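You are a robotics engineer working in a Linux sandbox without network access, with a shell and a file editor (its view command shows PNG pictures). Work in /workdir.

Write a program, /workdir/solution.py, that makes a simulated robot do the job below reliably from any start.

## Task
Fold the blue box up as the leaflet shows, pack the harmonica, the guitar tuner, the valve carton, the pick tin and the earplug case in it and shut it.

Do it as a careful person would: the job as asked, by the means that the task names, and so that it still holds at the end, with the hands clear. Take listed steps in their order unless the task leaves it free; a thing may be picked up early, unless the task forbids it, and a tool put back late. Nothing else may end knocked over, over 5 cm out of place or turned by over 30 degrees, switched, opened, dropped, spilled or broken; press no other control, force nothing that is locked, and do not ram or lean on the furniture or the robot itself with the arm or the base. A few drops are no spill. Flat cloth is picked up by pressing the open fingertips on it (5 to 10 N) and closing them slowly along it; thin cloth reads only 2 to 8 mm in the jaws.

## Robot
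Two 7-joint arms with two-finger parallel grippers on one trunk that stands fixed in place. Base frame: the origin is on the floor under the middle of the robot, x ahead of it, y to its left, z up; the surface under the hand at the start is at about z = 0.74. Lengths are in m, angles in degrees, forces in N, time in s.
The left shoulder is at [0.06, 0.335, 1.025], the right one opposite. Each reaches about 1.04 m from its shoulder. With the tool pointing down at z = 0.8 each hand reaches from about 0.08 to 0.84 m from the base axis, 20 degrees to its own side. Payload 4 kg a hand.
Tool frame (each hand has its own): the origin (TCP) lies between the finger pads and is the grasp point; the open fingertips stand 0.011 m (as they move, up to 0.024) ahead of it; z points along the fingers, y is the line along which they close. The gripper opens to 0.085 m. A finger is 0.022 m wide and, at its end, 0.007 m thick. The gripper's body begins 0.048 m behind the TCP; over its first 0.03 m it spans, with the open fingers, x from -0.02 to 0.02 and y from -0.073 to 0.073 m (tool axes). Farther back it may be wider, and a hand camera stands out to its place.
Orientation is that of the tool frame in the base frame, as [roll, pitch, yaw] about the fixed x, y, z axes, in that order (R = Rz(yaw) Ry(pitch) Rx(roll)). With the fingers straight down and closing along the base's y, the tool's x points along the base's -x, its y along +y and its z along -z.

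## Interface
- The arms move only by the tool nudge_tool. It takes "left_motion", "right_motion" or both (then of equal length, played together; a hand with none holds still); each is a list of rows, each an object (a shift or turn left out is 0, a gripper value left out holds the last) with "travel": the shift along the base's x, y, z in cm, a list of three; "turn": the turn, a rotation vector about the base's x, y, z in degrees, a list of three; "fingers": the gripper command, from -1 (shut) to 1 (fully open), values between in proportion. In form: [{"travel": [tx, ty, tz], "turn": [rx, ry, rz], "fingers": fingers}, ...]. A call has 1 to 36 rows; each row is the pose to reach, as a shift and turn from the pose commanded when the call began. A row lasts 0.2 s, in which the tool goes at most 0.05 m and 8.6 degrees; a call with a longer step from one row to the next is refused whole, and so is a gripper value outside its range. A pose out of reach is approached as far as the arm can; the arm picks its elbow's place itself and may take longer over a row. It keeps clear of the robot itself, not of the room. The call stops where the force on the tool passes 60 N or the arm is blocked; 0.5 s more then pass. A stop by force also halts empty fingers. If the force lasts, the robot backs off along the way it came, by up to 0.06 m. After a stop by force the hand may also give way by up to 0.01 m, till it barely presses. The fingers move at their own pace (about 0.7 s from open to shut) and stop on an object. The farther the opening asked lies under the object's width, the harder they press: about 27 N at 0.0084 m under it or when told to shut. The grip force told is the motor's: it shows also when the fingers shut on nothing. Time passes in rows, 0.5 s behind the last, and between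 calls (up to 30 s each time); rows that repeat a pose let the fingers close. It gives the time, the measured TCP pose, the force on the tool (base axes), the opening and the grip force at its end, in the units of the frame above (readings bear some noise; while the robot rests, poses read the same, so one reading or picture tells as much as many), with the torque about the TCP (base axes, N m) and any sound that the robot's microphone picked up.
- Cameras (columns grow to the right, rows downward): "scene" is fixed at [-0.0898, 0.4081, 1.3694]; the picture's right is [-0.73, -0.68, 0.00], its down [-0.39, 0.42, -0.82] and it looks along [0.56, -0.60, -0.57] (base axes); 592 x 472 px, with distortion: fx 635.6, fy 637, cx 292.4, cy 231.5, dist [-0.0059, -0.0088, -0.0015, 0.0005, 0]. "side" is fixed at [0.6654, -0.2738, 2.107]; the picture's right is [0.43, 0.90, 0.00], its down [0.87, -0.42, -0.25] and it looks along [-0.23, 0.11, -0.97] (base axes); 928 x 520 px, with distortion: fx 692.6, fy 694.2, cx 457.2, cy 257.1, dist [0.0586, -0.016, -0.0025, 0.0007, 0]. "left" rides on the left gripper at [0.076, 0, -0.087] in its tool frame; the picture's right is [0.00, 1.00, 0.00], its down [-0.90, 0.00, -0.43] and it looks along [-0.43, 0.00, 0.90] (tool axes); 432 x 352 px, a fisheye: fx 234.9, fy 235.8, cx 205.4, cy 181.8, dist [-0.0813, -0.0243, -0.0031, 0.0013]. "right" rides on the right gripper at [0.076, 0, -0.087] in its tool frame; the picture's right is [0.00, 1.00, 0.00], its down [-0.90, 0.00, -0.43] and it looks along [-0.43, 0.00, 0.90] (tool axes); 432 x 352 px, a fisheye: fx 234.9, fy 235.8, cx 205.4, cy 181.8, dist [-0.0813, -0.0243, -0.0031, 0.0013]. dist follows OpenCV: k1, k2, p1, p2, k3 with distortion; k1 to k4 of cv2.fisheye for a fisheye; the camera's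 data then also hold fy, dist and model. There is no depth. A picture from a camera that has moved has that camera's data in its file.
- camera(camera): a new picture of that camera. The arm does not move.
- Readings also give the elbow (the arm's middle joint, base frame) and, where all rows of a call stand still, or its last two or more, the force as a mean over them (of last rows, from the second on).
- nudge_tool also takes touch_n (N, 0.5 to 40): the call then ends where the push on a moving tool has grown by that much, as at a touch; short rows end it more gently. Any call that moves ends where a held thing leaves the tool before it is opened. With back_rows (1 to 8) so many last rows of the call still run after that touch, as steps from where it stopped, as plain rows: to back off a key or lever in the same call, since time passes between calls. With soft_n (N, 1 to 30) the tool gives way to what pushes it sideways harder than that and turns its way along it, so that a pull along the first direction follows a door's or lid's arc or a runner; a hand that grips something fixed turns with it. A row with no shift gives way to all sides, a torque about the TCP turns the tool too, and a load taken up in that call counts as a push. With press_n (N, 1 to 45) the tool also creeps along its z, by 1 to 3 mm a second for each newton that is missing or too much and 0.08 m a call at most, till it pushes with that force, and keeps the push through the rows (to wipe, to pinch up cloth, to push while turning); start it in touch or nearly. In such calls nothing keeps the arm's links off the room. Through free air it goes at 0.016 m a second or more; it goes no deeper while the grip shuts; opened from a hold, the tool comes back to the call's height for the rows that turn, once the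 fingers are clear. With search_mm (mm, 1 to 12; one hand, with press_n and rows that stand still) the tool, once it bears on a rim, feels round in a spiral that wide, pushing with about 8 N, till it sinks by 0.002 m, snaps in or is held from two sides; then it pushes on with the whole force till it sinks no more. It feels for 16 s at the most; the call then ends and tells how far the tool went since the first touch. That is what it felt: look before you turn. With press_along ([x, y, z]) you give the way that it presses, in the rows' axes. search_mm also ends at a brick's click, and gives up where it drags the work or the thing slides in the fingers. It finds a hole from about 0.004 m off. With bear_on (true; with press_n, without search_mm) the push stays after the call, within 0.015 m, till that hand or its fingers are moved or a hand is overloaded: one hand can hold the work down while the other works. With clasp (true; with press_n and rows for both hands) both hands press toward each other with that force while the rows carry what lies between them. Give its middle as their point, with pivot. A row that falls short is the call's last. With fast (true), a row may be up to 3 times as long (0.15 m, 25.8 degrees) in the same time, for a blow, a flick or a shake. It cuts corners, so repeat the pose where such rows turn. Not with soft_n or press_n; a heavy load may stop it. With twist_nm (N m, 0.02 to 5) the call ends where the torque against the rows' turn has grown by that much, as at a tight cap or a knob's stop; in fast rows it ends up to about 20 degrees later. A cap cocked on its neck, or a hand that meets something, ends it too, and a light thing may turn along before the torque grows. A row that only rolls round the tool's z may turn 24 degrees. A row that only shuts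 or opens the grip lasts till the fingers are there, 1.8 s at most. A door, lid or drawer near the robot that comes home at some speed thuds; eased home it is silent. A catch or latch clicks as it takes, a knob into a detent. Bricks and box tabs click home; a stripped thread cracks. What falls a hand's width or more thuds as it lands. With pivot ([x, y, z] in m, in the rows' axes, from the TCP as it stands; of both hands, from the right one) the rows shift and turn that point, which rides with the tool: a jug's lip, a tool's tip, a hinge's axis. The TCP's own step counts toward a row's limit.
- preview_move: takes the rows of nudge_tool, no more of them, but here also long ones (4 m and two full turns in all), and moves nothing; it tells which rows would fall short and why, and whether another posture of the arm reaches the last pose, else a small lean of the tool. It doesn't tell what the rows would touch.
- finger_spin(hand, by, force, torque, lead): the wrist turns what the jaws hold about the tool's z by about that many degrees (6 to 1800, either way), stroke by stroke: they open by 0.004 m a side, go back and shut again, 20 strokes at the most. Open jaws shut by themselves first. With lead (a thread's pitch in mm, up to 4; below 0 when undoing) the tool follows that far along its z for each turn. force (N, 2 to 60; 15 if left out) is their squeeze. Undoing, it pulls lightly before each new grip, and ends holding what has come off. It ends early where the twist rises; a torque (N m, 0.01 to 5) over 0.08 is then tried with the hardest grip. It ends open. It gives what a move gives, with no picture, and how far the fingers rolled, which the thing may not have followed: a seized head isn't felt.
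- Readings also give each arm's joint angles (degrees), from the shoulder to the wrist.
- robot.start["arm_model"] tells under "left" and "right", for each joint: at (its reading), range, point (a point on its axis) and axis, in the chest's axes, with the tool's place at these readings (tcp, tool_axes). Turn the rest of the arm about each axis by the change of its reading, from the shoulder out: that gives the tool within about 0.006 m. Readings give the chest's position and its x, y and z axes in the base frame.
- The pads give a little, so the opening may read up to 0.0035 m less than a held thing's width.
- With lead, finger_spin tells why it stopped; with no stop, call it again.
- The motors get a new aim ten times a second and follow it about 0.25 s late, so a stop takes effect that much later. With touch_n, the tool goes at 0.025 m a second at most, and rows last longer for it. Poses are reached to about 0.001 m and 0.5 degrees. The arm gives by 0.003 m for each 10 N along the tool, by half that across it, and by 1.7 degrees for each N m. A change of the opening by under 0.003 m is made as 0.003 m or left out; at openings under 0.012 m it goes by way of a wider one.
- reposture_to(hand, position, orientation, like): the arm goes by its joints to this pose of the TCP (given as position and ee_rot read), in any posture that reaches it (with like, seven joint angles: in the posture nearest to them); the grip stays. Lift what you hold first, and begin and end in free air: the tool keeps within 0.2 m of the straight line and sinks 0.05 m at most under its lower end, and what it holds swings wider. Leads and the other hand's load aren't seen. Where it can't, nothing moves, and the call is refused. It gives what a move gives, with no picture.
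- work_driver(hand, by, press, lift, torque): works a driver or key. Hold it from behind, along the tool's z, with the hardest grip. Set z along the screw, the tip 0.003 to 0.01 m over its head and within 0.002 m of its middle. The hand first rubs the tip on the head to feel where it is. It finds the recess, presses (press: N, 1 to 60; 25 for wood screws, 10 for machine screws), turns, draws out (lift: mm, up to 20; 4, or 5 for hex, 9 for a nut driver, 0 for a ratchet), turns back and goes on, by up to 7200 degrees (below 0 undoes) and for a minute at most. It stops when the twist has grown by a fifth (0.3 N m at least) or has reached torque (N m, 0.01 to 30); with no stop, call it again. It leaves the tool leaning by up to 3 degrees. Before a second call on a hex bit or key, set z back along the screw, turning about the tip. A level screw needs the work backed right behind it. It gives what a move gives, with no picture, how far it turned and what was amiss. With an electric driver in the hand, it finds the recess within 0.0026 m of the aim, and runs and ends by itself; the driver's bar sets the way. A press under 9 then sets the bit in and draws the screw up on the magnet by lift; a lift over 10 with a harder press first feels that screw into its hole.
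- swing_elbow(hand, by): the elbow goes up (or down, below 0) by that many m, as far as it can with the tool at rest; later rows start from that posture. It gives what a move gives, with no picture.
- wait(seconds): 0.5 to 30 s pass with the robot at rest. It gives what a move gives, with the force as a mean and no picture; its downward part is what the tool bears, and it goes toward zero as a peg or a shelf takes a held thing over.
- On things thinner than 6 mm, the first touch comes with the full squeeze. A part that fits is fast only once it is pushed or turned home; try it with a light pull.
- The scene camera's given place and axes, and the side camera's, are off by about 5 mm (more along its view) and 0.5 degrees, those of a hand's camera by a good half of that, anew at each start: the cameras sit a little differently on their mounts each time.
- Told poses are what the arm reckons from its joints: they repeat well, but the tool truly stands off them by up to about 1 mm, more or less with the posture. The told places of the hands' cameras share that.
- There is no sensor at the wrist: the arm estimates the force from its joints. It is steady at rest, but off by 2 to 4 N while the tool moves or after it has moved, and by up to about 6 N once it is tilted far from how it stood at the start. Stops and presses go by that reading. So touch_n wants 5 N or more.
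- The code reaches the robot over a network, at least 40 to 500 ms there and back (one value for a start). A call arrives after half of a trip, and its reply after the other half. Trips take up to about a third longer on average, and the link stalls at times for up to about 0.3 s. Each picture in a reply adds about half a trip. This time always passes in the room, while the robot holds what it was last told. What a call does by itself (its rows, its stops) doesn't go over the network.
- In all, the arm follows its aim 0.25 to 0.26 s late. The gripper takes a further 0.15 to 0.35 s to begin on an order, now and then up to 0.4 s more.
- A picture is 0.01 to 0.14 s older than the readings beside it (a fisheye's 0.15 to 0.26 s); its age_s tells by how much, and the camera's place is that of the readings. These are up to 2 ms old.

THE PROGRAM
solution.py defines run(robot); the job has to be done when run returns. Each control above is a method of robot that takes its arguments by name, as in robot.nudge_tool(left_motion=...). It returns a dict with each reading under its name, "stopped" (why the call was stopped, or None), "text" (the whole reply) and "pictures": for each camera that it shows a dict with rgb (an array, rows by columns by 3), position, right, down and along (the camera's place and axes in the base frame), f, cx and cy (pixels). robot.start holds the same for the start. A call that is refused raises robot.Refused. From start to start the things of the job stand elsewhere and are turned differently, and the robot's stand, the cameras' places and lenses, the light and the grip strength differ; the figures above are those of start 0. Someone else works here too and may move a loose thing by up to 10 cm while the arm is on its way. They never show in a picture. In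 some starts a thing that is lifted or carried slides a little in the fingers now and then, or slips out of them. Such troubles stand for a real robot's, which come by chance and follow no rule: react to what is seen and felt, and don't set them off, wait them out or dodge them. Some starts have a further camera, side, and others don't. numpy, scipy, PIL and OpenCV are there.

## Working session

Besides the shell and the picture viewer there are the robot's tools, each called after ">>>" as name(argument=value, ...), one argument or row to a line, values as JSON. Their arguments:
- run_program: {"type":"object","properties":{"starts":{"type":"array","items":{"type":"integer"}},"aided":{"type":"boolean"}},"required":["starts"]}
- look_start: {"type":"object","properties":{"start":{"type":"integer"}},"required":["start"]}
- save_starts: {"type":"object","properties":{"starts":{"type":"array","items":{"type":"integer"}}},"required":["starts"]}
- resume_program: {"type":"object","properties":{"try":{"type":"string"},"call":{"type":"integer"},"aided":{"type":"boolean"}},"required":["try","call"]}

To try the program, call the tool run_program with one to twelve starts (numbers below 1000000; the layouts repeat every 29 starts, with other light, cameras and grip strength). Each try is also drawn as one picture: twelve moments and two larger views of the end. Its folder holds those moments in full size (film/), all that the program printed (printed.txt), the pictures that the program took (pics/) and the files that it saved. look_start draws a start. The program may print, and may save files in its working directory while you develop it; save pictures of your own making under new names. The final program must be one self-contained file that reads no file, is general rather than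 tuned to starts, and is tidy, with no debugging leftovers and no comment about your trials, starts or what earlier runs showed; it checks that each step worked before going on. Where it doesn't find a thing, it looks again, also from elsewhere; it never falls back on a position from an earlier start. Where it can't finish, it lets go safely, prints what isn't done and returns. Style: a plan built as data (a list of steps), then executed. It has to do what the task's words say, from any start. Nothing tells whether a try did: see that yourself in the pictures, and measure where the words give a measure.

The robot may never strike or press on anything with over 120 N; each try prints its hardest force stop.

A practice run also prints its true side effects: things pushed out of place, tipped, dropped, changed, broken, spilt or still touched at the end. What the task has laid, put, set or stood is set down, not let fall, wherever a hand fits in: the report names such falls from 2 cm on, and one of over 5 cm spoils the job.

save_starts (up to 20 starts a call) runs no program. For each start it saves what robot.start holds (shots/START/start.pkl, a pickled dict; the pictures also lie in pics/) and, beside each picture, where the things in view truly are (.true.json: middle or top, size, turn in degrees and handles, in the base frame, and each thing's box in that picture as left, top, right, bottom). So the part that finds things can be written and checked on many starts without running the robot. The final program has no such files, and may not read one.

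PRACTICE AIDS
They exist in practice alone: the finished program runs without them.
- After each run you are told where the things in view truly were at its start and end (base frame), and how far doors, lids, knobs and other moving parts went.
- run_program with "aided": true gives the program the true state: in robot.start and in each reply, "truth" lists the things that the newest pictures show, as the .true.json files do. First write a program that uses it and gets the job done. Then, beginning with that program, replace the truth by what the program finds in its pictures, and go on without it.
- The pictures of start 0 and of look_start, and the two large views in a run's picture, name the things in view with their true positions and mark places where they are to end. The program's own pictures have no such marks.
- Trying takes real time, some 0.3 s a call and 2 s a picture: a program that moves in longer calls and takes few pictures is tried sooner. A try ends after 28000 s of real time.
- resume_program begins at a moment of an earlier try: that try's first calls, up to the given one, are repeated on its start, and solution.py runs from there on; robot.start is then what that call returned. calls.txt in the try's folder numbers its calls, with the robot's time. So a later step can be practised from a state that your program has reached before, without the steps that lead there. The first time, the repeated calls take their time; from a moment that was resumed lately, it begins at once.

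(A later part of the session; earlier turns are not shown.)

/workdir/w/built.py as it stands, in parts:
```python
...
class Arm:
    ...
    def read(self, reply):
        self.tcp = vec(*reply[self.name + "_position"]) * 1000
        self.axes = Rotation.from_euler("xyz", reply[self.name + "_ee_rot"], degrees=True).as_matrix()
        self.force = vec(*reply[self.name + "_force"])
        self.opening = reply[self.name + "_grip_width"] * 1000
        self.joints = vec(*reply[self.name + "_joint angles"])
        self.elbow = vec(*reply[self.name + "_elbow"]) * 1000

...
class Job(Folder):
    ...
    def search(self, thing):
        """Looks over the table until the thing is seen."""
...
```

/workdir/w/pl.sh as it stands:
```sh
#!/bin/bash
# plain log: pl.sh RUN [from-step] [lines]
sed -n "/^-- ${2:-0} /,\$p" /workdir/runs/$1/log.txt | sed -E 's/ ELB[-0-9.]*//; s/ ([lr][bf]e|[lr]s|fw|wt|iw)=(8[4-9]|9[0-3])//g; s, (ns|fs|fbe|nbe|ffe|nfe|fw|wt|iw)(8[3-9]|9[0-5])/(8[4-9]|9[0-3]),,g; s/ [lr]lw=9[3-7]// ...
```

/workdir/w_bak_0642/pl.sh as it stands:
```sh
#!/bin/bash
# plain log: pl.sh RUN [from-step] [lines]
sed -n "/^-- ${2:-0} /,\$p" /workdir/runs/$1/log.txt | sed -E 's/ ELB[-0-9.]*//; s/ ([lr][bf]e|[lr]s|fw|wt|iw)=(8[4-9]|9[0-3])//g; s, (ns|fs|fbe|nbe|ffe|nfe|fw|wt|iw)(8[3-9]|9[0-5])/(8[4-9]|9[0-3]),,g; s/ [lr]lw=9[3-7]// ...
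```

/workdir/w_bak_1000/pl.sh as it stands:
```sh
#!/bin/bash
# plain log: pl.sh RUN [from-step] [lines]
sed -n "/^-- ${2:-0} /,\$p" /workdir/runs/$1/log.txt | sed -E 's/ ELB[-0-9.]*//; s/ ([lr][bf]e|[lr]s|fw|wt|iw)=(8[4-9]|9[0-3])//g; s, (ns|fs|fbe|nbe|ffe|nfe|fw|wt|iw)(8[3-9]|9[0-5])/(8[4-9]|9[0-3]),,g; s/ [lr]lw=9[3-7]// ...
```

>>> run_program(
  starts=[203,208,209,210,212],
  aided=true,
)

```text
start 203: the program ran to its end; ended at 677 s after 258 calls; force stops 0; side effects: none; picture: runs/074_start203/film.png
truly, at the start (base frame, m): blue box middle [0.476, -0.194, 0.741], turned 161.0 degrees; harmonica middle [0.475, 0.194, 0.749], turned -141.0 degrees; blue box inside top [0.475, -0.196, 0.743], turned 161.0 degrees; guitar tuner middle [0.574, 0.054, 0.748], turned -70.0 degrees; valve carton middle [0.4, 0.049, 0.752], turned -171.0 degrees; pick tin middle [0.271, -0.041, 0.749], turned -9.0 degrees; earplug case middle [0.495, 0.074, 0.749], turned 32.0 degrees; blue box left side middle [0.592, -0.233, 0.741], turned to 0.0 degrees (shut 90.0, open 0.0); blue box back wall middle [0.441, -0.297, 0.741], turned to -0.0 degrees (shut 90.0, open 0.0); blue box front wall middle [0.51, -0.091, 0.741], turned to -0.0 degrees (shut 90.0, open 0.0); box leaflet middle [0.752, -0.189, 0.873], turned -95.0 degrees; blue box left back ear middle [0.558, -0.335, 0.741], turned to 0.0 degrees (shut 90.0, open 0.0); blue box left front ear middle [0.627, -0.131, 0.741], turned to -0.0 degrees (shut 90.0, open 0.0); blue box wall top middle [0.52, -0.063, 0.741], turned to -0.0 degrees (shut 90.0, open 0.0); blue box right side middle [0.359, -0.155, 0.741], turned to 0.0 degrees (shut 90.0, open 0.0); blue box inner wall middle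 [0.529, -0.035, 0.741], turned to -0.0 degrees (shut 90.0, open 0.0)
truly, at the end (base frame, m): blue box middle [0.478, -0.198, 0.741], turned 178.0 degrees; harmonica middle [0.475, 0.194, 0.749], turned -141.0 degrees; blue box inside top [0.477, -0.2, 0.743], turned 178.0 degrees; guitar tuner middle [0.574, 0.054, 0.748], turned -70.0 degrees; valve carton middle [0.4, 0.049, 0.752], turned -171.0 degrees; pick tin middle [0.271, -0.041, 0.749], turned -9.0 degrees; earplug case middle [0.495, 0.074, 0.749], turned 32.0 degrees; blue box wall top middle [0.48, -0.12, 0.794], turned to 92.8 degrees (shut 90.0, open 0.0); blue box right back ear middle [0.408, -0.275, 0.768], turned to 87.5 degrees (shut 90.0, open 0.0); blue box left back ear middle [0.542, -0.28, 0.768], turned to 86.6 degrees (shut 90.0, open 0.0); blue box front wall middle [0.48, -0.116, 0.768], turned to 89.5 degrees (shut 90.0, open 0.0); blue box right side middle [0.381, -0.195, 0.768], turned to 90.6 degrees (shut 90.0, open 0.0); blue box inner wall middle [0.48, -0.123, 0.768], turned to 86.4 degrees (shut 90.0, open 0.0); blue box back wall middle [0.474, -0.306, 0.742], turned to 0.0 degrees (shut 90.0, open 0.0); blue box right front ear middle [0.413, -0.118, 0.768], turned to 89.6 degrees (shut 90.0, open 0.0); blue box left side middle [0.574, -0.201, 0.768], turned to 89.8 degrees (shut 90.0, open 0.0)
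truly, parts that move: blue box left side turns from 90 (shut) to 0 (open) degrees: 0 at the start, 0 to 146.7 on the way, 89.8 at the end; blue box back wall turns from 90 (shut) to 0 (open) degrees: -0 at the start, -0.3 to 0.2 on the way, 0 at the end; blue box front wall turns from 90 (shut) to 0 (open) degrees: -0 at the start, -0.1 to 90.6 on the way, 89.5 at the end; blue box left back ear turns from 90 (shut) to 0 (open) degrees: 0 at the start, -27.9 to 147.2 on the way, 86.6 at the end; blue box left front ear turns from 90 (shut) to 0 (open) degrees: -0 at the start, -27.9 to 147 on the way, 89.6 at the end; blue box wall top turns from 90 (shut) to 0 (open) degrees: -0 at the start, -0 to 95 on the way, 92.8 at the end; blue box right side turns from 90 (shut) to 0 (open) degrees: 0 at the start, 0 to 149.9 on the way, 90.6 at the end; blue box inner wall turns from 90 (shut) to 0 (open) degrees: -0 at the start, -0 to 151.1 on the way, 86.4 at the end
done t=676 wall=1229

start 208: the program ran to its end; ended at 595 s after 256 calls; force stops 0; side effects: none; picture: runs/074_start208/film.png
truly, at the start (base frame, m): blue box middle [0.45, -0.14, 0.741], turned 160.0 degrees; harmonica middle [0.352, 0.144, 0.749], turned 111.0 degrees; blue box inside top [0.449, -0.142, 0.743], turned 160.0 degrees; guitar tuner middle [0.634, 0.181, 0.748], turned -34.0 degrees; valve carton middle [0.553, 0.195, 0.752], turned -82.0 degrees; pick tin middle [0.392, 0.251, 0.749], turned -125.0 degrees; earplug case middle [0.487, 0.146, 0.749], turned 44.0 degrees; blue box left side middle [0.566, -0.181, 0.741], turned to 0.0 degrees (shut 90.0, open 0.0); blue box left back ear middle [0.53, -0.283, 0.741], turned to 0.0 degrees (shut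 90.0, open 0.0); blue box back wall middle [0.414, -0.242, 0.741], turned to -0.0 degrees (shut 90.0, open 0.0); blue box left front ear middle [0.602, -0.08, 0.741], turned to -0.0 degrees (shut 90.0, open 0.0); blue box front wall middle [0.486, -0.038, 0.741], turned to -0.0 degrees (shut 90.0, open 0.0); blue box wall top middle [0.496, -0.01, 0.741], turned to -0.0 degrees (shut 90.0, open 0.0); box leaflet middle [0.784, -0.155, 0.873], turned -77.0 degrees; blue box right side middle [0.334, -0.099, 0.741], turned to 0.0 degrees (shut 90.0, open 0.0); blue box inner wall middle [0.506, 0.018, 0.741], turned to -0.0 degrees (shut 90.0, open 0.0)
truly, at the end (base frame, m): blue box middle [0.438, -0.152, 0.741], turned -178.0 degrees; harmonica middle [0.352, 0.144, 0.749], turned 111.0 degrees; blue box inside top [0.438, -0.154, 0.743], turned -178.0 degrees; guitar tuner middle [0.634, 0.181, 0.748], turned -34.0 degrees; valve carton middle [0.553, 0.195, 0.752], turned -82.0 degrees; pick tin middle [0.392, 0.251, 0.749], turned -125.0 degrees; earplug case middle [0.487, 0.146, 0.749], turned 44.0 degrees; blue box wall top middle [0.435, -0.074, 0.794], turned to 92.7 degrees (shut 90.0, open 0.0); blue box right back ear middle [0.373, -0.234, 0.768], turned to 87.7 degrees (shut 90.0, open 0.0); blue box left back ear middle [0.508, -0.229, 0.768], turned to 87.3 degrees (shut 90.0, open 0.0); blue box front wall middle [0.435, -0.07, 0.768], turned to 89.5 degrees (shut 90.0, open 0.0); blue box inner wall middle [0.435, -0.077, 0.768], turned to 86.6 degrees (shut 90.0, open 0.0); blue box right side middle [0.341, -0.155, 0.768], turned to 89.8 degrees (shut 90.0, open 0.0); blue box right front ear middle [0.368, -0.076, 0.768], turned to 89.6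 degrees (shut 90.0, open 0.0); blue box back wall middle [0.441, -0.26, 0.741], turned to -0.0 degrees (shut 90.0, open 0.0); blue box left side middle [0.534, -0.149, 0.768], turned to 89.8 degrees (shut 90.0, open 0.0)
truly, parts that move: blue box left side turns from 90 (shut) to 0 (open) degrees: 0 at the start, 0 to 146.7 on the way, 89.8 at the end; blue box left back ear turns from 90 (shut) to 0 (open) degrees: 0 at the start, -27.9 to 148.4 on the way, 87.3 at the end; blue box back wall turns from 90 (shut) to 0 (open) degrees: -0 at the start, -0.5 to 0.2 on the way, -0 at the end; blue box left front ear turns from 90 (shut) to 0 (open) degrees: -0 at the start, -27.9 to 145.7 on the way, 89.6 at the end; blue box front wall turns from 90 (shut) to 0 (open) degrees: -0 at the start, -0.1 to 90.5 on the way, 89.5 at the end; blue box wall top turns from 90 (shut) to 0 (open) degrees: -0 at the start, -0 to 94.8 on the way, 92.7 at the end; blue box right side turns from 90 (shut) to 0 (open) degrees: 0 at the start, 0 to 149.8 on the way, 89.8 at the end; blue box inner wall turns from 90 (shut) to 0 (open) degrees: -0 at the start, -0 to 147.3 on the way, 86.6 at the end
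done t=595 wall=1163

start 209: the program ran to its end; ended at 478 s after 166 calls; force stops 4, the hardest at 71 N; side effects: none; picture: runs/074_start209/film.png
truly, at the start (base frame, m): blue box middle [0.417, -0.085, 0.741], turned -177.0 degrees; harmonica middle [0.444, 0.328, 0.749], turned -118.0 degrees; blue box inside top [0.417, -0.086, 0.743], turned -177.0 degrees; guitar tuner middle [0.537, 0.329, 0.748], turned 120.0 degrees; valve carton middle [0.466, 0.191, 0.752], turned -62.0 degrees; pick tin middle [0.55, 0.139, 0.749], turned 91.0 degrees; earplug case middle [0.689, 0.13, 0.749], turned -82.0 degrees; folded orange t-shirt middle [0.463, 0.59, 0.771], turned -89.0 degrees; blue box left side middle [0.54, -0.079, 0.741], turned to 0.0 degrees (shut 90.0, open 0.0); folded orange t-shirt middle [0.473, 0.594, 0.75], turned -91.0 degrees; blue box front wall middle [0.412, 0.024, 0.741], turned to -0.0 degrees (shut 90.0, open 0.0); blue box back wall middle [0.422, -0.193, 0.741], turned to -0.0 degrees (shut 90.0, open 0.0); blue box left front ear middle [0.535, 0.029, 0.741], turned to -0.0 degrees (shut 90.0, open 0.0); blue box wall top middle [0.41, 0.054, 0.741], turned to -0.0 degrees (shut 90.0, open 0.0); blue box left back ear middle [0.544, -0.186, 0.741], turned to 0.0 degrees (shut 90.0, open 0.0); blue box right side middle [0.294, -0.09, 0.741], turned to -0.0 degrees (shut 90.0, open 0.0)
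truly, at the end (base frame, m): blue box middle [0.472, -0.158, 0.742], turned -177.0 degrees; harmonica middle [0.444, 0.328, 0.749], turned -118.0 degrees; blue box inside top [0.472, -0.159, 0.743], turned -177.0 degrees; guitar tuner middle [0.537, 0.329, 0.748], turned 120.0 degrees; valve carton middle [0.466, 0.191, 0.752], turned -62.0 degrees; pick tin middle [0.55, 0.139, 0.749], turned 91.0 degrees; earplug case middle [0.689, 0.13, 0.749], turned -82.0 degrees; blue box right back ear middle [0.402, -0.24, 0.774], turned to 88.8 degrees (shut 90.0, open 0.0); blue box inner wall middle [0.463, 0.01, 0.743], turned to -0.0 degrees (shut 90.0, open 0.0); blue box left back ear middle [0.547, -0.233, 0.772], turned to 88.3 degrees (shut 90.0, open 0.0); blue box wall top middle [0.464, -0.02, 0.742], turned to -0.0 degrees (shut 90.0, open 0.0); blue box right side middle [0.369, -0.163, 0.767], turned to 76.4 degrees (shut 90.0, open 0.0); blue box back wall middle [0.478, -0.266, 0.742], turned to -0.0 degrees (shut 90.0, open 0.0); blue box front wall middle [0.466, -0.049, 0.742], turned to 0.8 degrees (shut 90.0, open 0.0); blue box left front ear middle [0.538, -0.074, 0.772], turned to 87.3 degrees (shut 90.0, open 0.0); blue box right front ear middle [0.354, -0.058, 0.765], turned to -19.4 degrees (shut 90.0, open 0.0)
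truly, parts that move: blue box left side turns from 90 (shut) to 0 (open) degrees: 0 at the start, 0 to 146.7 on the way, 82.4 at the end; blue box front wall turns from 90 (shut) to 0 (open) degrees: -0 at the start, -0 to 0.9 on the way, 0.8 at the end; blue box back wall turns from 90 (shut) to 0 (open) degrees: -0 at the start, -0.2 to 0.2 on the way, -0 at the end; blue box left front ear turns from 90 (shut) to 0 (open) degrees: -0 at the start, -27.9 to 147.5 on the way, 87.3 at the end; blue box wall top turns from 90 (shut) to 0 (open) degrees: -0 at the start, -0 to -0 on the way, -0 at the end; blue box left back ear turns from 90 (shut) to 0 (open) degrees: 0 at the start, -27.9 to 149.4 on the way, 88.3 at the end; blue box right side turns from 90 (shut) to 0 (open) degrees: -0 at the start, -0 to 150.1 on the way, 76.4 at the end; blue box inner wall turns from 90 (shut) to 0 (open) degrees: -0 at the start, -0 to -0 on the way, -0 at the end
NOT DONE 8 turn in the near front ear True

start 210: the program ran to its end; ended at 804 s after 319 calls; force stops 1, the hardest at 60 N; side effects: none; picture: runs/074_start210/film.png
truly, at the start (base frame, m): blue box middle [0.51, -0.109, 0.741], turned 179.0 degrees; harmonica middle [0.398, 0.235, 0.749], turned 78.0 degrees; blue box inside top [0.51, -0.111, 0.743], turned 179.0 degrees; guitar tuner middle [0.597, 0.263, 0.748], turned -50.0 degrees; valve carton middle [0.359, 0.084, 0.752], turned 120.0 degrees; pick tin middle [0.495, 0.231, 0.749], turned 20.0 degrees; earplug case middle [0.514, 0.144, 0.749], turned 36.0 degrees; blue box back wall middle [0.508, -0.217, 0.741], turned to -0.0 degrees (shut 90.0, open 0.0); blue box left side middle [0.633, -0.111, 0.741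], turned to 0.0 degrees (shut 90.0, open 0.0); blue box left back ear middle [0.631, -0.218, 0.741], turned to 0.0 degrees (shut 90.0, open 0.0); blue box right side middle [0.386, -0.107, 0.741], turned to 0.0 degrees (shut 90.0, open 0.0); blue box right back ear middle [0.385, -0.215, 0.741], turned to 0.0 degrees (shut 90.0, open 0.0); blue box front wall middle [0.511, -0.001, 0.741], turned to -0.0 degrees (shut 90.0, open 0.0); blue box lid middle [0.507, -0.32, 0.741], turned to 0.0 degrees (shut 90.0, open 0.0); blue box wall top middle [0.511, 0.029, 0.741], turned to -0.0 degrees (shut 90.0, open 0.0); blue box left front ear middle [0.634, -0.003, 0.741], turned to -0.0 degrees (shut 90.0, open 0.0)
truly, at the end (base frame, m): blue box middle [0.479, -0.155, 0.741], turned -179.0 degrees; harmonica middle [0.398, 0.235, 0.749], turned 78.0 degrees; blue box inside top [0.479, -0.156, 0.743], turned -179.0 degrees; guitar tuner middle [0.597, 0.263, 0.748], turned -50.0 degrees; valve carton middle [0.359, 0.084, 0.752], turned 120.0 degrees; pick tin middle [0.495, 0.231, 0.749], turned 20.0 degrees; earplug case middle [0.514, 0.144, 0.749], turned 36.0 degrees; blue box wall top middle [0.477, -0.043, 0.786], turned to 77.8 degrees (shut 90.0, open 0.0); blue box inner wall middle [0.477, -0.07, 0.796], turned to 34.7 degrees (shut 90.0, open 0.0); blue box right back ear middle [0.411, -0.236, 0.77], turned to 87.0 degrees (shut 90.0, open 0.0); blue box front wall middle [0.477, -0.057, 0.763], turned to 52.3 degrees (shut 90.0, open 0.0); blue box left back ear middle [0.548, -0.233, 0.769], turned to 87.1 degrees (shut 90.0, open 0.0); blue box right front ear middle [0.409, -0.077, 0.77], turned to 88.1 degrees (shut 90.0, open 0.0); blue box right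 side middle [0.381, -0.156, 0.768], turned to 86.8 degrees (shut 90.0, open 0.0); blue box left front ear middle [0.546, -0.073, 0.769], turned to 85.7 degrees (shut 90.0, open 0.0); blue box back wall middle [0.481, -0.263, 0.741], turned to 0.0 degrees (shut 90.0, open 0.0)
truly, parts that move: blue box back wall turns from 90 (shut) to 0 (open) degrees: -0 at the start, -0.1 to 0.2 on the way, 0 at the end; blue box left side turns from 90 (shut) to 0 (open) degrees: 0 at the start, 0 to 146.1 on the way, 87.8 at the end; blue box left back ear turns from 90 (shut) to 0 (open) degrees: 0 at the start, -27.5 to 148.2 on the way, 87.1 at the end; blue box right side turns from 90 (shut) to 0 (open) degrees: 0 at the start, 0 to 144.4 on the way, 86.8 at the end; blue box right back ear turns from 90 (shut) to 0 (open) degrees: 0 at the start, -22.9 to 147.6 on the way, 87 at the end; blue box front wall turns from 90 (shut) to 0 (open) degrees: -0 at the start, -0.1 to 90.6 on the way, 52.3 at the end; blue box lid turns from 90 (shut) to 0 (open) degrees: 0 at the start, -0.2 to 0.1 on the way, -0.1 at the end; blue box wall top turns from 90 (shut) to 0 (open) degrees: -0 at the start, -0 to 135.8 on the way, 77.8 at the end
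NOT DONE 15 roll the inner wall in and lock it True

start 212: the program ran to its end; ended at 422 s after 166 calls; force stops 4, the hardest at 71 N; side effects: none; picture: runs/074_start212/film.png
truly, at the start (base frame, m): blue box middle [0.423, -0.178, 0.741], turned 154.0 degrees; harmonica middle [0.334, 0.234, 0.749], turned 53.0 degrees; blue box inside top [0.422, -0.179, 0.743], turned 154.0 degrees; guitar tuner middle [0.436, 0.252, 0.748], turned 101.0 degrees; valve carton middle [0.459, 0.087, 0.752], turned 12.0 degrees; pick tin middle [0.557, 0.087, 0.749], turned -94.0 degrees; earplug case middle [0.513, 0.181, 0.749], turned 91.0 degrees; orange t-shirt middle [0.665, 0.445, 0.778], its own corners (two of the hem, then the upper outer ends) [[0.653, 0.426, 0.745], [0.662, 0.477, 0.746], [0.635, 0.533, 0.745], [0.726, 0.395, 0.745]], the middle of its top edge [0.658, 0.47, 0.813], 18% lying open; blue box left side middle [0.534, -0.231, 0.741], turned to 0.0 degrees (shut 90.0, open 0.0); blue box left front ear middle [0.58, -0.134, 0.741], turned to -0.0 degrees (shut 90.0, open 0.0); folded orange t-shirt middle [0.413, 0.49, 0.771], turned -89.0 degrees; blue box front wall middle [0.47, -0.08, 0.741], turned to -0.0 degrees (shut 90.0, open 0.0); card tray middle [0.665, 0.455, 0.762], turned -90.0 degrees; blue box wall top middle [0.483, -0.053, 0.741], turned to -0.0 degrees (shut 90.0, open 0.0); folded orange t-shirt middle [0.423, 0.495, 0.75], turned -91.0 degrees; blue box left back ear middle [0.488, -0.328, 0.741], turned to 0.0 degrees (shut 90.0, open 0.0)
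truly, at the end (base frame, m): blue box middle [0.474, -0.178, 0.742], turned -177.0 degrees; harmonica middle [0.334, 0.234, 0.749], turned 53.0 degrees; blue box inside top [0.475, -0.18, 0.743], turned -177.0 degrees; guitar tuner middle [0.436, 0.252, 0.748], turned 101.0 degrees; valve carton middle [0.459, 0.087, 0.752], turned 12.0 degrees; pick tin middle [0.557, 0.087, 0.749], turned -94.0 degrees; earplug case middle [0.513, 0.181, 0.749], turned 91.0 degrees; blue box right back ear middle [0.406, -0.262, 0.774], turned to 86.4 degrees (shut 90.0, open 0.0); blue box inner wall middle [0.464, -0.011, 0.743], turned to -0.0 degrees (shut 90.0, open 0.0); blue box left back ear middle [0.55, -0.253, 0.772], turned to 88.0 degrees (shut 90.0, open 0.0); blue box wall top middle [0.466, -0.04, 0.742], turned to -0.0 degrees (shut 90.0, open 0.0); blue box right side middle [0.372, -0.184, 0.768], turned to 77.3 degrees (shut 90.0, open 0.0); blue box back wall middle [0.481, -0.286, 0.742], turned to 0.0 degrees (shut 90.0, open 0.0); blue box front wall middle [0.468, -0.07, 0.742], turned to 0.8 degrees (shut 90.0, open 0.0); blue box right front ear middle [0.356, -0.079, 0.765], turned to -21.0 degrees (shut 90.0, open 0.0); blue box left front ear middle [0.541, -0.094, 0.772], turned to 86.3 degrees (shut 90.0, open 0.0)
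truly, parts that move: blue box left side turns from 90 (shut) to 0 (open) degrees: 0 at the start, 0 to 146.6 on the way, 81.9 at the end; blue box left front ear turns from 90 (shut) to 0 (open) degrees: -0 at the start, -27.9 to 146.6 on the way, 86.3 at the end; blue box front wall turns from 90 (shut) to 0 (open) degrees: -0 at the start, -0 to 0.9 on the way, 0.8 at the end; blue box wall top turns from 90 (shut) to 0 (open) degrees: -0 at the start, -0 to -0 on the way, -0 at the end; blue box left back ear turns from 90 (shut) to 0 (open) degrees: 0 at the start, -27.9 to 148.4 on the way, 88 at the end; blue box inner wall turns from 90 (shut) to 0 (open) degrees: -0 at the start, -0 to -0 on the way, -0 at the end; blue box back wall turns from 90 (shut) to 0 (open) degrees: -0 at the start, -0.2 to 0.2 on the way, 0 at the end; blue box right side turns from 90 (shut) to 0 (open) degrees: 0 at the start, 0 to 150.6 on the way, 77.3 at the end
NOT DONE 8 turn in the near front ear True
```

```bash
cd /workdir/w; ./pl.sh 074_start209 1 26; echo ...; ./pl.sh 074_start209 6 42
```

```text
-- 1 fold up the near side
39 R[-24.2 34.8 14.2] F[0 1 0] box[-0. 2.4]0 
40 L[167.4 0.2 7.2] F[-1 1 1] box[-0. 2.4]0 
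41 R[-24.5 34.7 4.1] F[1 3 36] box[-0. 2.4]0 
42 R[-24.4 34.6 4. ] F[-7 2 37] box[-0. 2.4]0 
43 L[168.1 0.3 3.3] F[-2 0 1] box[-0.1 2.5]0 
44 L[160.2 -1.4 -1.7] F[15 -3 0] box[-0.1 1.5]0 rs=2
45 L[148.7 -1.6 30.9] F[13 -4 3] box[-0.1 1.5]0 rs=40
46 L[165.8 -1.6 30.4] F[-1 -2 0] box[-0.1 1.5]0 rs=15
47 L[167.5 0.4 3.1] F[-1 -1 0] box[-0.1 1.6]0 rs=15
48 L[157.7 -1.4 -1. ] F[6 -3 1] box[-0.1 1.6]0 rs=18
49 L[133.7 -0.6 36.4] F[3 -1 -3] box[-0.1 1.6]0 rs=62
50 L[74.7 0.1 26.5] F[8 -5 14] box[-0.1 1.6]0 rbe=-15 rfe=-15 rs=143
51 box[-0.1 1.6]0 rbe=-42 rfe=-42 rs=150
52 L[126.6 -0.1 63. ] F[-1 0 -1] box[-0.1 1.6]0 rbe=-22 rfe=-22
53 L[9.6 -210.5 199.9] F[0 1 -1] box[0.9 1.5]0 rbe=-22
54 R[10.3 70. 220.5] F[-1 -1 0] box[1. 2.5]0 rbe=-22 rfe=-22
55 box[1. 2.5]0 rbe=-22 rfe=-22
57 box[1. 2.5]0 rbe=-22 rfe=-22
## box(416,-83,183) err(-0.3,-2.1,-0.2) out 0.10 0.08
== 1: call 58 t=167 wall=259 rbe=-22 rfe=-22
-- 2 make room for the far side
59 R[97.3 -0.2 23.9] F[0 -1 -1] w43.6 box[0.4 2.5]0 rbe=-22 rfe=-22
60 R[97.3 -0.2 21.8] F[0 -2 0] w2.9 box[0.4 2.5]0 rbe=-22 rfe=-22
61 R[80.4 64.7 23.8] F[1 -1 0] w2.9 box[-15.8 66.2]0 rbe=-22 rfe=-22
62 R[97.1 -0.4 23.9] F[1 0 1] w24.1 box[0.1 2. ]0 rbe=-22 rfe=-22
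...
-- 6 turn in the near back ear
111 R[131.6 125.7 8.4] F[2 2 0] box[1.2 1.7]0 rbe=-22 rfe=-22
112 L[23.9 -34.3 14.2] F[1 0 -2] box[1.2 1.7]0 ls=82 rbe=-22 rfe=-22
113 L[24.1 -35.2 4.3] F[0 -2 36] box[1.2 1.7]0 ls=82 rbe=-22 rfe=-22
114 R[66. 50.7 21.4] F[0 2 1] box[1.2 1.7]0 ls=82 rbe=150 rfe=-22
115 box[1.2 1.7]0 ls=82 rbe=150 rfe=-22
116 R[57.8 107. 76.6] F[2 1 -2] box[1.2 1.7]0 lfe=-13 ls=82 rfe=-22
117 L[9.3 -209.7 199.4] F[0 -1 1] box[1.2 1.7]0 ls=82
118 R[11.1 69.9 219.7] F[0 1 0] box[1.2 1.7]0 ls=82 rfe=-22
119 box[1.2 1.7]0 ls=82 rfe=-22
121 box[1.2 1.7]0 ls=82 rfe=-22
## box(470,-151,183) err(-0.6,-2.0,-0.2) out 0.12 0.09 fs82/82
== 6: call 122 t=366 wall=606 ls=82 rfe=-22
-- 7 turn in the far front ear
123 R[0.3 29.9 13.2] F[0 1 -2] box[0.6 1.6]0 lfe=-13 ls=82
124 L[-131.4 -125.4 9. ] F[-1 -1 0] box[0.6 1.6]0 lfe=-13 ls=82
125 R[0.4 29.9 3. ] F[0 3 37] box[0.6 1.6]0 lfe=-13 ls=82
126 L[-64.9 -51.1 22.1] F[0 -1 1] box[0.6 1.6]0 lfe=147
127 box[0.6 1.6]0 lfe=148 ls=83
128 L[-57.1 -107.9 76.8] F[0 -1 0] box[0.6 1.6]0 ls=82
129 L[9.9 -209.7 199.8] F[1 0 0] box[0.6 1.6]0 ls=82
130 R[10.6 69.8 221.1] F[0 1 1] box[0.6 1.6]0 rfe=-22
131 box[0.6 1.6]0 rfe=-22
133 box[0.6 1.6]0 rfe=-22
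## box(469,-151,183) err(-0.8,-1.8,0.0) out 0.10 0.07 fs82/82
== 7: call 134 t=410 wall=701 rfe=-22
-- 8 turn in the near front ear
135 R[0.6 30.4 12.2] F[0 2 1] box[0.4 1.6]0 ls=82
136 L[130. -121.7 41.9] F[0 -2 5] box[-1.5 3.7]0 fw=1 ls=82 rfe=-21 rs=78 stopped in row 10 (left hand): the force on the tool passed its limit at 71 N (the readings are from after the
!! Failed: the left hand was stopped: stopped in row 10 (left hand): the force on the tool passed its limit at 71 N (the readings are from after the stop); the commanded pose is now the measured one
137 L[10.7 -210.7 200.4] F[-2 -1 -1] box[-1.5 3.7]0 fw=1 ls=82 rs=78
138 R[10.1 69.6 220.4] F[0 -1 -3] box[-1.5 3.7]0 fw=1 ls=82 rfe=-21 rs=78
139 box[-1.5 3.7]0 fw=1 ls=82 rfe=-21 rs=78
141 box[-1.5 3.7]0 fw=1 ls=82 rfe=-21 rs=78
## box(471,-153,183) err(-0.4,-2.0,-0.0) out 0.10 0.07 ns80/78 fs82/82 nfe-0/-21
turn in the near front ear: the left hand was stopped: stopped in row 10 (left hand): the force on the tool passed its limit at 71 N (the readings are from after the stop); the commanded pose is now t
143 R[0. 29. 12.4] F[0 2 1] box[0.4 2.2]0 fw=1 ls=82 rs=78
144 L[131. -123.3 40.9] F[0 -3 4] box[-0.5 3.2]0 fw=1 ls=82 rfe=-21 rs=77 stopped in row 10 (left hand): the force on the tool passed its limit at 66 N (the readings are from after the
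!! Failed: the left hand was stopped: stopped in row 10 (left hand): the force on the tool passed its limit at 66 N (the readings are from after the stop); the commanded pose is now the measured one
145 L[10.9 -211.4 200.4] F[0 0 -3] box[-0.5 3.2]0 fw=1 ls=82 rs=77
146 R[10.1 70.2 219.4] F[-1 0 1] box[-0.5 3.2]0 fw=1 ls=82 rfe=-21 rs=77
147 box[-0.5 3.2]0 fw=1 ls=82 rfe=-21 rs=77
```

```bash
cd /workdir/w; cat > t37.py <<'E'
import glob,re,sys
for r in sys.argv[1:]:
  for d in sorted(glob.glob('/workdir/runs/%s_start*'%r)):
    try: L=open(d+'/log.txt').read()
    except: continue
    out=[]
    for st,key,ear in ((1,'rs','r[fb]e'),(3,'ls','l[fb]e')):
        m=re.search(r'^-- %d .*?(?=^== %d)'%(st,st),L,re.S|re.M)
        if not m: continue
        t=m.group(0)
        a=[int(x) for x in re.findall(key+r'=(-?\d+)',t)]; e=[int(x) for x in re.findall(ear+r'=(-?\d+)',t)]
        ln=[l for l in t.split('\n') if re.search(key+r'=1[34]\d',l) and 'F[' in l]
        err=re.findall(r'err\([^)]*\)',t)
        out.append(f"{key} max{max(a) if a else None} ear{min(e) if e else None}/{e[-1] if e else None} "+(re.sub(r' +',' ',re.search(r'[LR]\[.*?box\[.*?\]',ln[-1]).group(0)) if ln else '')+' '+(err[-1] if err else ''))
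    print(d.split('/')[-1],' | '.join(out))
E
python t37.py 063 065 074
```

```text
063_start30 rs max148 ear-34/-17 L[75.1 1.1 27.7] F[ 8 -4 16] box[-1.2 1.2] err(-1.1,-1.0,0.0) | ls max146 ear-28/-13 R[-75.2 -0. 27.3] F[-5 2 15] box[1.8 1.7] err(-1.9,-1.4,0.1)
063_start42 rs max147 ear-28/-13 L[75. 0.7 27.1] F[ 8 -6 14] box[-0.6 0.6] err(0.3,-1.2,0.2) | ls max145 ear-26/-12 R[-75.5 -0.7 27.7] F[-6 0 11] box[1.1 1.5] err(-0.5,-1.1,0.2)
063_start44 rs max147 ear-28/-13 L[74.1 1. 27.1] F[ 7 -4 14] box[-2. 0.7] err(1.6,-0.7,0.1) | ls max145 ear-25/-11 R[-75.3 -0.7 27.7] F[-4 -2 12] box[0.9 0.8] err(0.8,-0.7,-0.1)
063_start46 rs max147 ear-28/-13 L[73.6 -0.1 26.8] F[ 9 -4 13] box[-1. -0.2] err(-0.1,-0.8,0.0) | ls max146 ear-26/-12 R[-75.4 -0.3 28.4] F[-7 1 12] box[1.4 0.8] err(-0.4,-0.5,0.1)
063_start50 rs max147 ear-28/-13 L[73.1 -0.5 27.2] F[ 9 -6 12] box[-0.3 1.1] err(-0.1,-1.7,-0.3) | ls max145 ear-26/-12 R[-74.4 -0. 27.7] F[-5 1 15] box[2.4 1.5] err(-1.0,-1.3,-0.2)
063_start51 rs max147 ear-28/-13 L[74.9 0.6 26.5] F[ 9 -4 11] box[-1.2 0.6] err(1.0,-0.8,-0.4) | ls max145 ear-23/-10 R[-74.5 -0.1 27.6] F[-6 0 12] box[1.6 1.9] err(-0.1,-1.3,-0.4)
063_start54 rs max144 ear-23/-10 L[74.5 0.8 28.2] F[ 6 -6 10] box[-1. 0.3] err(0.2,-0.7,-0.2) | ls max144 ear-21/-9 R[-74.9 -1.1 27.2] F[-3 -1 11] box[2.9 1.7] err(-0.5,-1.2,-0.2)
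063_start55 rs maxNone earNone/None  err(-0.5,-0.3,-0.2)
063_start57 rs max147 ear-28/-13 L[73.4 0.3 27.4] F[ 7 -4 13] box[-0.9 1.4] err(1.0,-1.6,0.1) | ls max145 ear-26/-12 R[-75. -0.6 29. ] F[-4 -1 14] box[0.5 1.6] err(0.5,-1.2,-0.0)
063_start74 rs max148 ear-32/-15 L[75.1 0.1 27. ] F[ 7 -4 16] box[0.2 0.2] err(-0.8,-0.7,0.1) | ls max147 ear-28/-13 R[-74.6 -0.5 27.2] F[-6 1 16] box[2.2 0.9] err(-1.3,-0.7,0.0)
063_start76 rs max147 ear-28/-13 L[73.6 1.1 27.6] F[ 7 -5 12] box[-2.2 0.4] err(0.7,-0.4,-0.1) | ls max144 ear-22/-9 R[-76.6 0.5 27.5] F[-6 -1 13] box[1.2 1.1] err(0.5,-0.7,-0.1)
063_start77 rs max147 ear-28/-13 L[74.4 0.8 27.6] F[ 9 -7 14] box[-0.9 0.1] err(0.6,-0.8,0.2) | ls max144 ear-21/-9 R[-75.8 -0. 27.5] F[-3 -2 12] box[2.6 1.6] err(-0.1,-0.7,-0.1)
065_start31 rs max146 ear-27/-12 L[74.5 0.3 27.5] F[ 6 -3 13] box[-2. -0.1] err(1.3,-0.3,-0.2) | ls max146 ear-26/-12 R[-74.1 -0.9 27.9] F[-4 0 12] box[1.5 0.9] err(0.6,-0.4,-0.0)
065_start33 rs max150 ear-41/-21 L[73.3 0.9 26.2] F[10 -4 15] box[-1.7 -1.6] err(0.3,0.9,-0.0) | ls max145 ear-26/-12 R[-74.5 -0.1 27.9] F[-5 0 13] box[ 1.3 -0.4] err(0.1,0.4,-0.1)
065_start37 rs max148 ear-32/-16 L[74.7 0.4 26.3] F[ 9 -4 15] box[-1.2 -0.2] err(0.9,-0.6,0.0) | ls max147 ear-28/-13 R[-76. -0.9 26.9] F[-7 1 12] box[1.1 0.3] err(0.3,-0.6,0.0)
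065_start43 rs max144 ear-23/-10 L[74.9 0.7 28.8] F[ 6 -5 13] box[-1.6 -0.3] err(-0.1,0.2,-0.1) | ls max147 ear-28/-13 R[-74.6 -0.6 27.3] F[-6 1 15] box[0.6 0.1] err(-0.9,-0.6,-0.1)
065_start78 rs max148 ear-31/-15 L[75.3 1.2 26.9] F[ 7 -4 16] box[-1.3 0.3] err(0.1,-0.6,-0.0) | ls max147 ear-28/-13 R[-74.9 -0.7 27. ] F[-6 3 15] box[1.4 0.7] err(-0.5,-1.2,-0.1)
065_start84 rs max144 ear-22/-9 L[74.4 1.2 29.3] F[ 6 -5 10] box[-1.6 1.1] err(1.0,-1.5,-0.2) | ls max147 ear-28/-13 R[-75. -0.5 27.1] F[-8 0 13] box[0.5 1.7] err(0.4,-1.5,-0.0)
074_start203 rs max150 ear-41/-21 L[75. 0.2 25.7] F[12 -5 14] box[-0.7 0.6] err(0.6,-0.8,0.3) | ls max147 ear-28/-13 R[-75.5 0.2 27.8] F[-7 0 14] box[-1.2 1.2] err(-0.0,-0.5,0.2)
074_start208 rs max150 ear-41/-21 L[74.9 0.1 26.8] F[ 9 -2 18] box[0.5 1. ] err(-0.6,-1.4,0.2) | ls max147 ear-28/-13 R[-75.4 -0.6 28.4] F[-5 1 14] box[0.8 0.4] err(-1.0,-0.6,0.3)
074_start209 rs max150 ear-42/-22 L[74.7 0.1 26.5] F[ 8 -5 14] box[-0.1 1.6] err(-0.3,-2.1,-0.2) | ls max147 ear-28/-13 R[-75.1 -0.1 28.1] F[-5 3 14] box[0.1 2.5] err(-1.0,-2.0,-0.1)
074_start210 rs max144 ear-23/-10 L[73. 0.3 25. ] F[ 6 -4 11] box[-0.2 2. ] err(0.8,-1.9,-0.0) | ls max146 ear-28/-13 R[-75.5 0.2 28.4] F[-5 -1 12] box[-0.3 2. ] err(0.2,-3.1,-0.1)
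074_start212 rs max151 ear-44/-23 L[74.8 0.8 26.1] F[11 -4 15] box[-0.6 1.2] err(0.9,-1.0,-0.2) | ls max147 ear-28/-13 R[-75.8 0.1 27.9] F[-4 3 15] box[-0.6 1.4] err(0.1,-1.7,0.1)
```

```bash
cd /workdir/w; ./pl.sh 074_start210 9 120 | grep -v -E '^[0-9]+ box' | cut -c1-170
```

```text
-- 9 make room for the front wall
148 L[10.5 -210.1 199.2] F[1 -1 0] box[-0.9 2.2]0 rs=80
149 R[9.2 70.3 220.8] F[2 0 -1] box[-0.9 2.2]0 rs=80
## box(469,-150,183) err(0.5,-1.7,0.2) out 0.12 0.07 ns81/80 fs80/80 ffe81/85
== 9: call 153 t=450 wall=745 rs=80
-- 10 stand the near side upright
154 R[0.4 30.4 12.5] F[2 0 1] box[-0.8 2. ]0 ls=80 rs=80
155 L[134. 0.1 31.2] F[0 0 0] box[-0.8 2. ]0 ls=80 rs=80
156 R[-0.1 30.7 2.9] F[0 1 36] box[-0.8 2. ]0 ls=80 rs=80
157 L[115.6 0.3 31.3] F[0 -2 2] box[-0.8 2. ]0 ls=80 rs=83
158 L[119.5 -0.5 31.3] F[-1 -2 -1] box[-0.9 1. ]0 ls=80
159 L[10.1 -210.3 199.5] F[1 0 0] box[-0.9 1. ]0 ls=80
160 R[9.6 71.1 220.7] F[2 0 0] box[-0.8 2. ]0
## box(469,-150,183) err(0.4,-1.6,0.2) out 0.12 0.07 fs80/80 ffe80/85
== 10: call 164 t=479 wall=804
-- 11 stand the far side upright
165 R[-133.4 0.1 32.9] F[2 0 1] box[-0.8 1.9]0 ls=80
166 L[-0.1 -35.2 12.1] F[0 -1 1] box[-0.8 1.9]0 ls=80
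167 L[0.2 -36.6 -1.7] F[-1 -2 32] box[-0.8 1.9]0 ls=80
168 R[-114.6 0.1 32.8] F[-1 -1 -1] box[-0.8 1.9]0
169 R[-118.7 0. 32.3] F[3 -1 0] box[0.2 1.9]0
170 L[9.9 -210.2 199.3] F[0 -1 0] box[0.2 0.9]0
171 R[10.1 70.7 220.4] F[-1 0 -1] box[0.2 0.9]0
## box(469,-150,183) err(0.2,-1.2,0.2) out 0.13 0.07 ffe81/85
== 11: call 175 t=511 wall=867
-- 12 crease the inner wall
176 R[-0.2 29.9 13.1] F[1 -1 1] box[0.2 0.8]0
177 L[0.5 -210.1 8. ] F[0 0 -1] box[0.2 0.8]0
178 R[0.1 29.9 2.8] F[1 0 38] box[0.2 0.8]0
179 L[0.7 -210. 2.7] F[-1 -1 1] box[0.2 0.8]0
180 L[1.4 -204.2 -1.9] F[0 -15 0] box[0.2 1.8]0
181 L[0.4 -174.4 46.2] F[-1 -7 3] box[0.2 1.8]0 iw=21 wt=41
182 L[1. -206.7 45.8] F[-2 0 0] box[0.2 1.8]0 iw=5 wt=15
183 L[0.6 -208.9 1.4] F[-1 1 2] box[0.2 1.8]0 iw=5 wt=15
184 L[0.3 -175. 25.7] F[0 -6 1] box[0.2 1.8]0 fw=6 iw=18 wt=39
185 L[0. -158.7 13.7] F[0 -5 5] box[0.2 1.8]0 iw=20 wt=60
186 L[-0.1 -150.8 14.9] F[2 -8 8] box[0.2 1.8]0 iw=19 wt=69
187 L[-0.1 -149. 20.7] F[1 -12 2] box[0.2 1.8]0 fw=6 iw=13 wt=71
188 L[-0.3 -141.6 24.5] F[0 -9 1] box[0.2 1.8]0 fw=10 iw=14
189 L[0. -136.8 18.6] F[-1 -8 2] box[0.2 1.8]0 fw=6 iw=14 wt=107
190 L[-0. -131.5 8.9] F[1 -5 4] box[0.2 1.8]0 iw=14 wt=134
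192 L[0.7 -162.9 19.7] F[1 1 1] box[0.2 1.8]0 fw=1 iw=8 wt=80
193 L[10.1 -210. 199.9] F[0 0 0] box[0.2 1.8]0 fw=1
194 R[9.9 70.3 220.2] F[1 -1 1] box[0.2 1.8]0 fw=1 iw=8 wt=80
## box(469,-152,183) err(0.5,-0.9,0.1) out 0.15 0.08 ffe80/85 iw94/8
== 12: call 198 t=565 wall=988 fw=1 iw=8 wt=80
-- 13 fold up the front wall
199 R[-0.2 30.1 13.2] F[1 0 0] box[-0.1 0.5]0 fw=1
200 L[0.3 -165.3 7. ] F[1 -1 0] box[-0.1 0.5]0 fw=1 iw=8 wt=80
201 R[-0.2 30. 2.5] F[0 1 38] box[-0.1 0.5]0 fw=1 iw=8 wt=80
202 L[1. -158.3 3. ] F[-1 -1 -1] box[-0.1 0.5]0 fw=1 iw=8 wt=80
203 L[1.9 -149.1 -1.6] F[0 -11 0] box[-0.1 0.5]0 fw=3 iw=8
204 L[1.9 -142.6 19.7] F[1 -12 1] box[-0.1 0.5]0 fw=26 iw=8
205 L[1.3 -128. 37.3] F[0 -4 -1] box[-0.1 0.5]0 fw=51 iw=8
206 L[0.7 -105. 47.4] F[1 -6 9] box[-0.1 0.5]0 fw=78 iw=8 wt=81
208 L[0.6 -151. 29.8] F[-2 0 0] box[-0.1 0.5]0 fw=44 iw=8 wt=81
209 L[10. -209.9 199.3] F[1 0 -1] box[-0.1 0.5]0 fw=44 iw=8
210 R[10.2 70.6 220.3] F[1 1 0] box[-0.1 0.5]0 fw=44 iw=8 wt=81
## box(469,-152,183) err(0.9,-0.4,0.1) out 0.10 0.12 ffe80/85 iw96/8 fw45/44
== 13: call 214 t=606 wall=1059 fw=44 iw=8 wt=81
-- 14 make room for the roll
215 L[10.3 -209.5 199.4] F[-1 0 -1] box[-0.5 0. ]0 fw=44 iw=8 wt=81
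216 R[9.6 70.2 220.4] F[1 1 0] box[-0.5 0. ]0 fw=44 iw=8 wt=81
## box(468,-152,183) err(1.0,-0.3,0.2) out 0.07 0.12 ffe80/85 iw99/8 fw43/44
== 14: call 220 t=615 wall=1072 fw=44 iw=8 wt=81
-- 15 roll the inner wall in and lock it
221 R[0.2 30.2 12.3] F[0 -1 0] box[-0.6 -0.1]0 fw=44 iw=8
222 L[0.2 -121.3 77. ] F[1 0 1] w85.1 box[-0.6 -0.1]0 fw=44 iw=8 wt=81
223 R[0.2 30. 2.9] F[0 1 37] box[-0.6 -0.1]0 fw=44 iw=8 wt=81
224 L[0.2 -96.7 52.2] F[2 1 1] w85.1 box[-0.6 -0.1]0 fw=44 iw=8 wt=81
225 L[0.1 -54.5 68. ] F[0 -4 -2] w85.1 box[-0.6 -0.1]0 iw=8 lfe=96 rfe=95 wt=75
226 L[-0.1 -65.2 51.6] F[0 -3 -1] w45.1 box[-0.6 0.9]0 iw=8 lfe=96 rfe=96 wt=74
227 L[0.2 -66. 46.4] F[0 -7 -1] w40.0 box[-0.6 0.9]0 iw=9 lfe=96 rfe=96 wt=77
228 L[-0.5 -69.3 43.3] F[0 0 1] w36.3 box[-1.5 2. ]0 iw=9 stopped in row 2 (left hand): the held thing left the tool; the commanded pose is now the measured one
!! Failed: the left hand was stopped: stopped in row 2 (left hand): the held thing left the tool; the commanded pose is now the measured one
229 L[10.1 -211.4 198.7] F[1 0 -1] box[-1.5 2. ]0 fw=51 iw=8
230 R[10.2 69.5 218.6] F[0 -1 -1] box[-1.5 2. ]0 fw=51 iw=8 wt=81
## box(469,-154,183) err(0.6,-0.4,0.1) out 0.12 0.07 ffe80/86 iw90/8 fw46/51 wt90/81
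roll the inner wall in and lock it: the left hand was stopped: stopped in row 2 (left hand): the held thing left the tool; the commanded pose is now the measured one; the
235 R[0.2 28.9 11.1] F[2 0 -1] box[-1. 0.2]0 fw=51 iw=8
236 L[0. -122.8 78.3] F[0 1 1] w85.1 box[-1. 0.2]0 fw=51 iw=8 wt=81
237 R[-0.2 28.9 2.8] F[1 1 37] box[-1. 0.2]0 fw=51 iw=8 wt=81
238 L[0.7 -96.9 53.8] F[1 -1 1] w85.1 box[-1. 0.2]0 fw=51 iw=8 wt=81
239 L[0. -55.6 67.8] F[1 -2 -3] w85.1 box[-1. 0.2]0 iw=8 lfe=94 rfe=94 wt=77
240 L[0.4 -66.6 50.6] F[1 -4 -1] w45.1 box[-1. 0.2]0 iw=8 lfe=95 rfe=96 wt=75
241 L[0.6 -67.4 46.1] F[0 -6 -1] w39.6 box[-1. 0.2]0 iw=8 lfe=94 rfe=96 wt=78
242 L[0.3 -68.3 41.8] F[2 -6 4] w35.6 box[-1. 0.2]0 iw=12 lfe=94 rfe=95
243 L[-0.1 -72.3 38.1] F[3 -5 10] w27.9 box[-1. 0.2]0 iw=21 wt=99
244 L[0.1 -72.1 32.6] F[0 -2 0] w20.5 box[-0.8 5.2]-1 iw=46 wt=99 stopped in row 2 (left hand): the held thing left the tool; the commanded pose is now the measured one
!! Failed: the left hand was stopped: stopped in row 2 (left hand): the held thing left the tool; the commanded pose is now the measured one
245 L[0.3 -71.1 32.4] F[0 -1 -1] w50.8 box[-0.8 4.2]-1 iw=27 wt=96
246 L[10.1 -208.9 199.9] F[0 1 0] box[-0.8 4.2]-1 fw=52 iw=21
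247 R[9.5 68.7 218.8] F[1 0 -1] box[-0.8 4.2]-1 fw=52 iw=21 wt=81
## box(469,-158,183) err(0.6,-0.5,0.3) out 0.12 0.08 ffe80/86 iw90/21 fw46/52 wt90/81
roll the inner wall in and lock it: the left hand was stopped: stopped in row 2 (left hand): the held thing left the tool; the commanded pose is now the measured one; the
252 R[0.2 28.8 11.4] F[2 0 0] box[-0.6 0.5]-1 fw=52 iw=21
253 L[-0.2 -120.1 79.3] F[0 0 0] w84.7 box[-0.6 0.5]-1 fw=52 iw=21 wt=81
254 R[0.2 29.1 2.9] F[0 1 40] box[-0.6 0.5]-1 fw=52 iw=21 wt=81
255 L[1.5 -95.1 54.2] F[0 0 0] w84.7 box[-0.6 0.5]-1 fw=52 iw=21 wt=81
256 L[0.4 -55. 67.6] F[0 -5 -2] w85.1 box[-0.6 0.5]-1 iw=21 lfe=95 rfe=96 wt=75
257 L[-0.5 -66.5 51. ] F[-1 -6 -2] w45.1 box[-0.6 0.5]-1 iw=21 lfe=94 rfe=95 wt=75
258 L[-0.1 -66. 47.1] F[0 -7 0] w42.0 box[-0.6 0.5]-1 iw=21 lfe=94 rfe=95 wt=75
```

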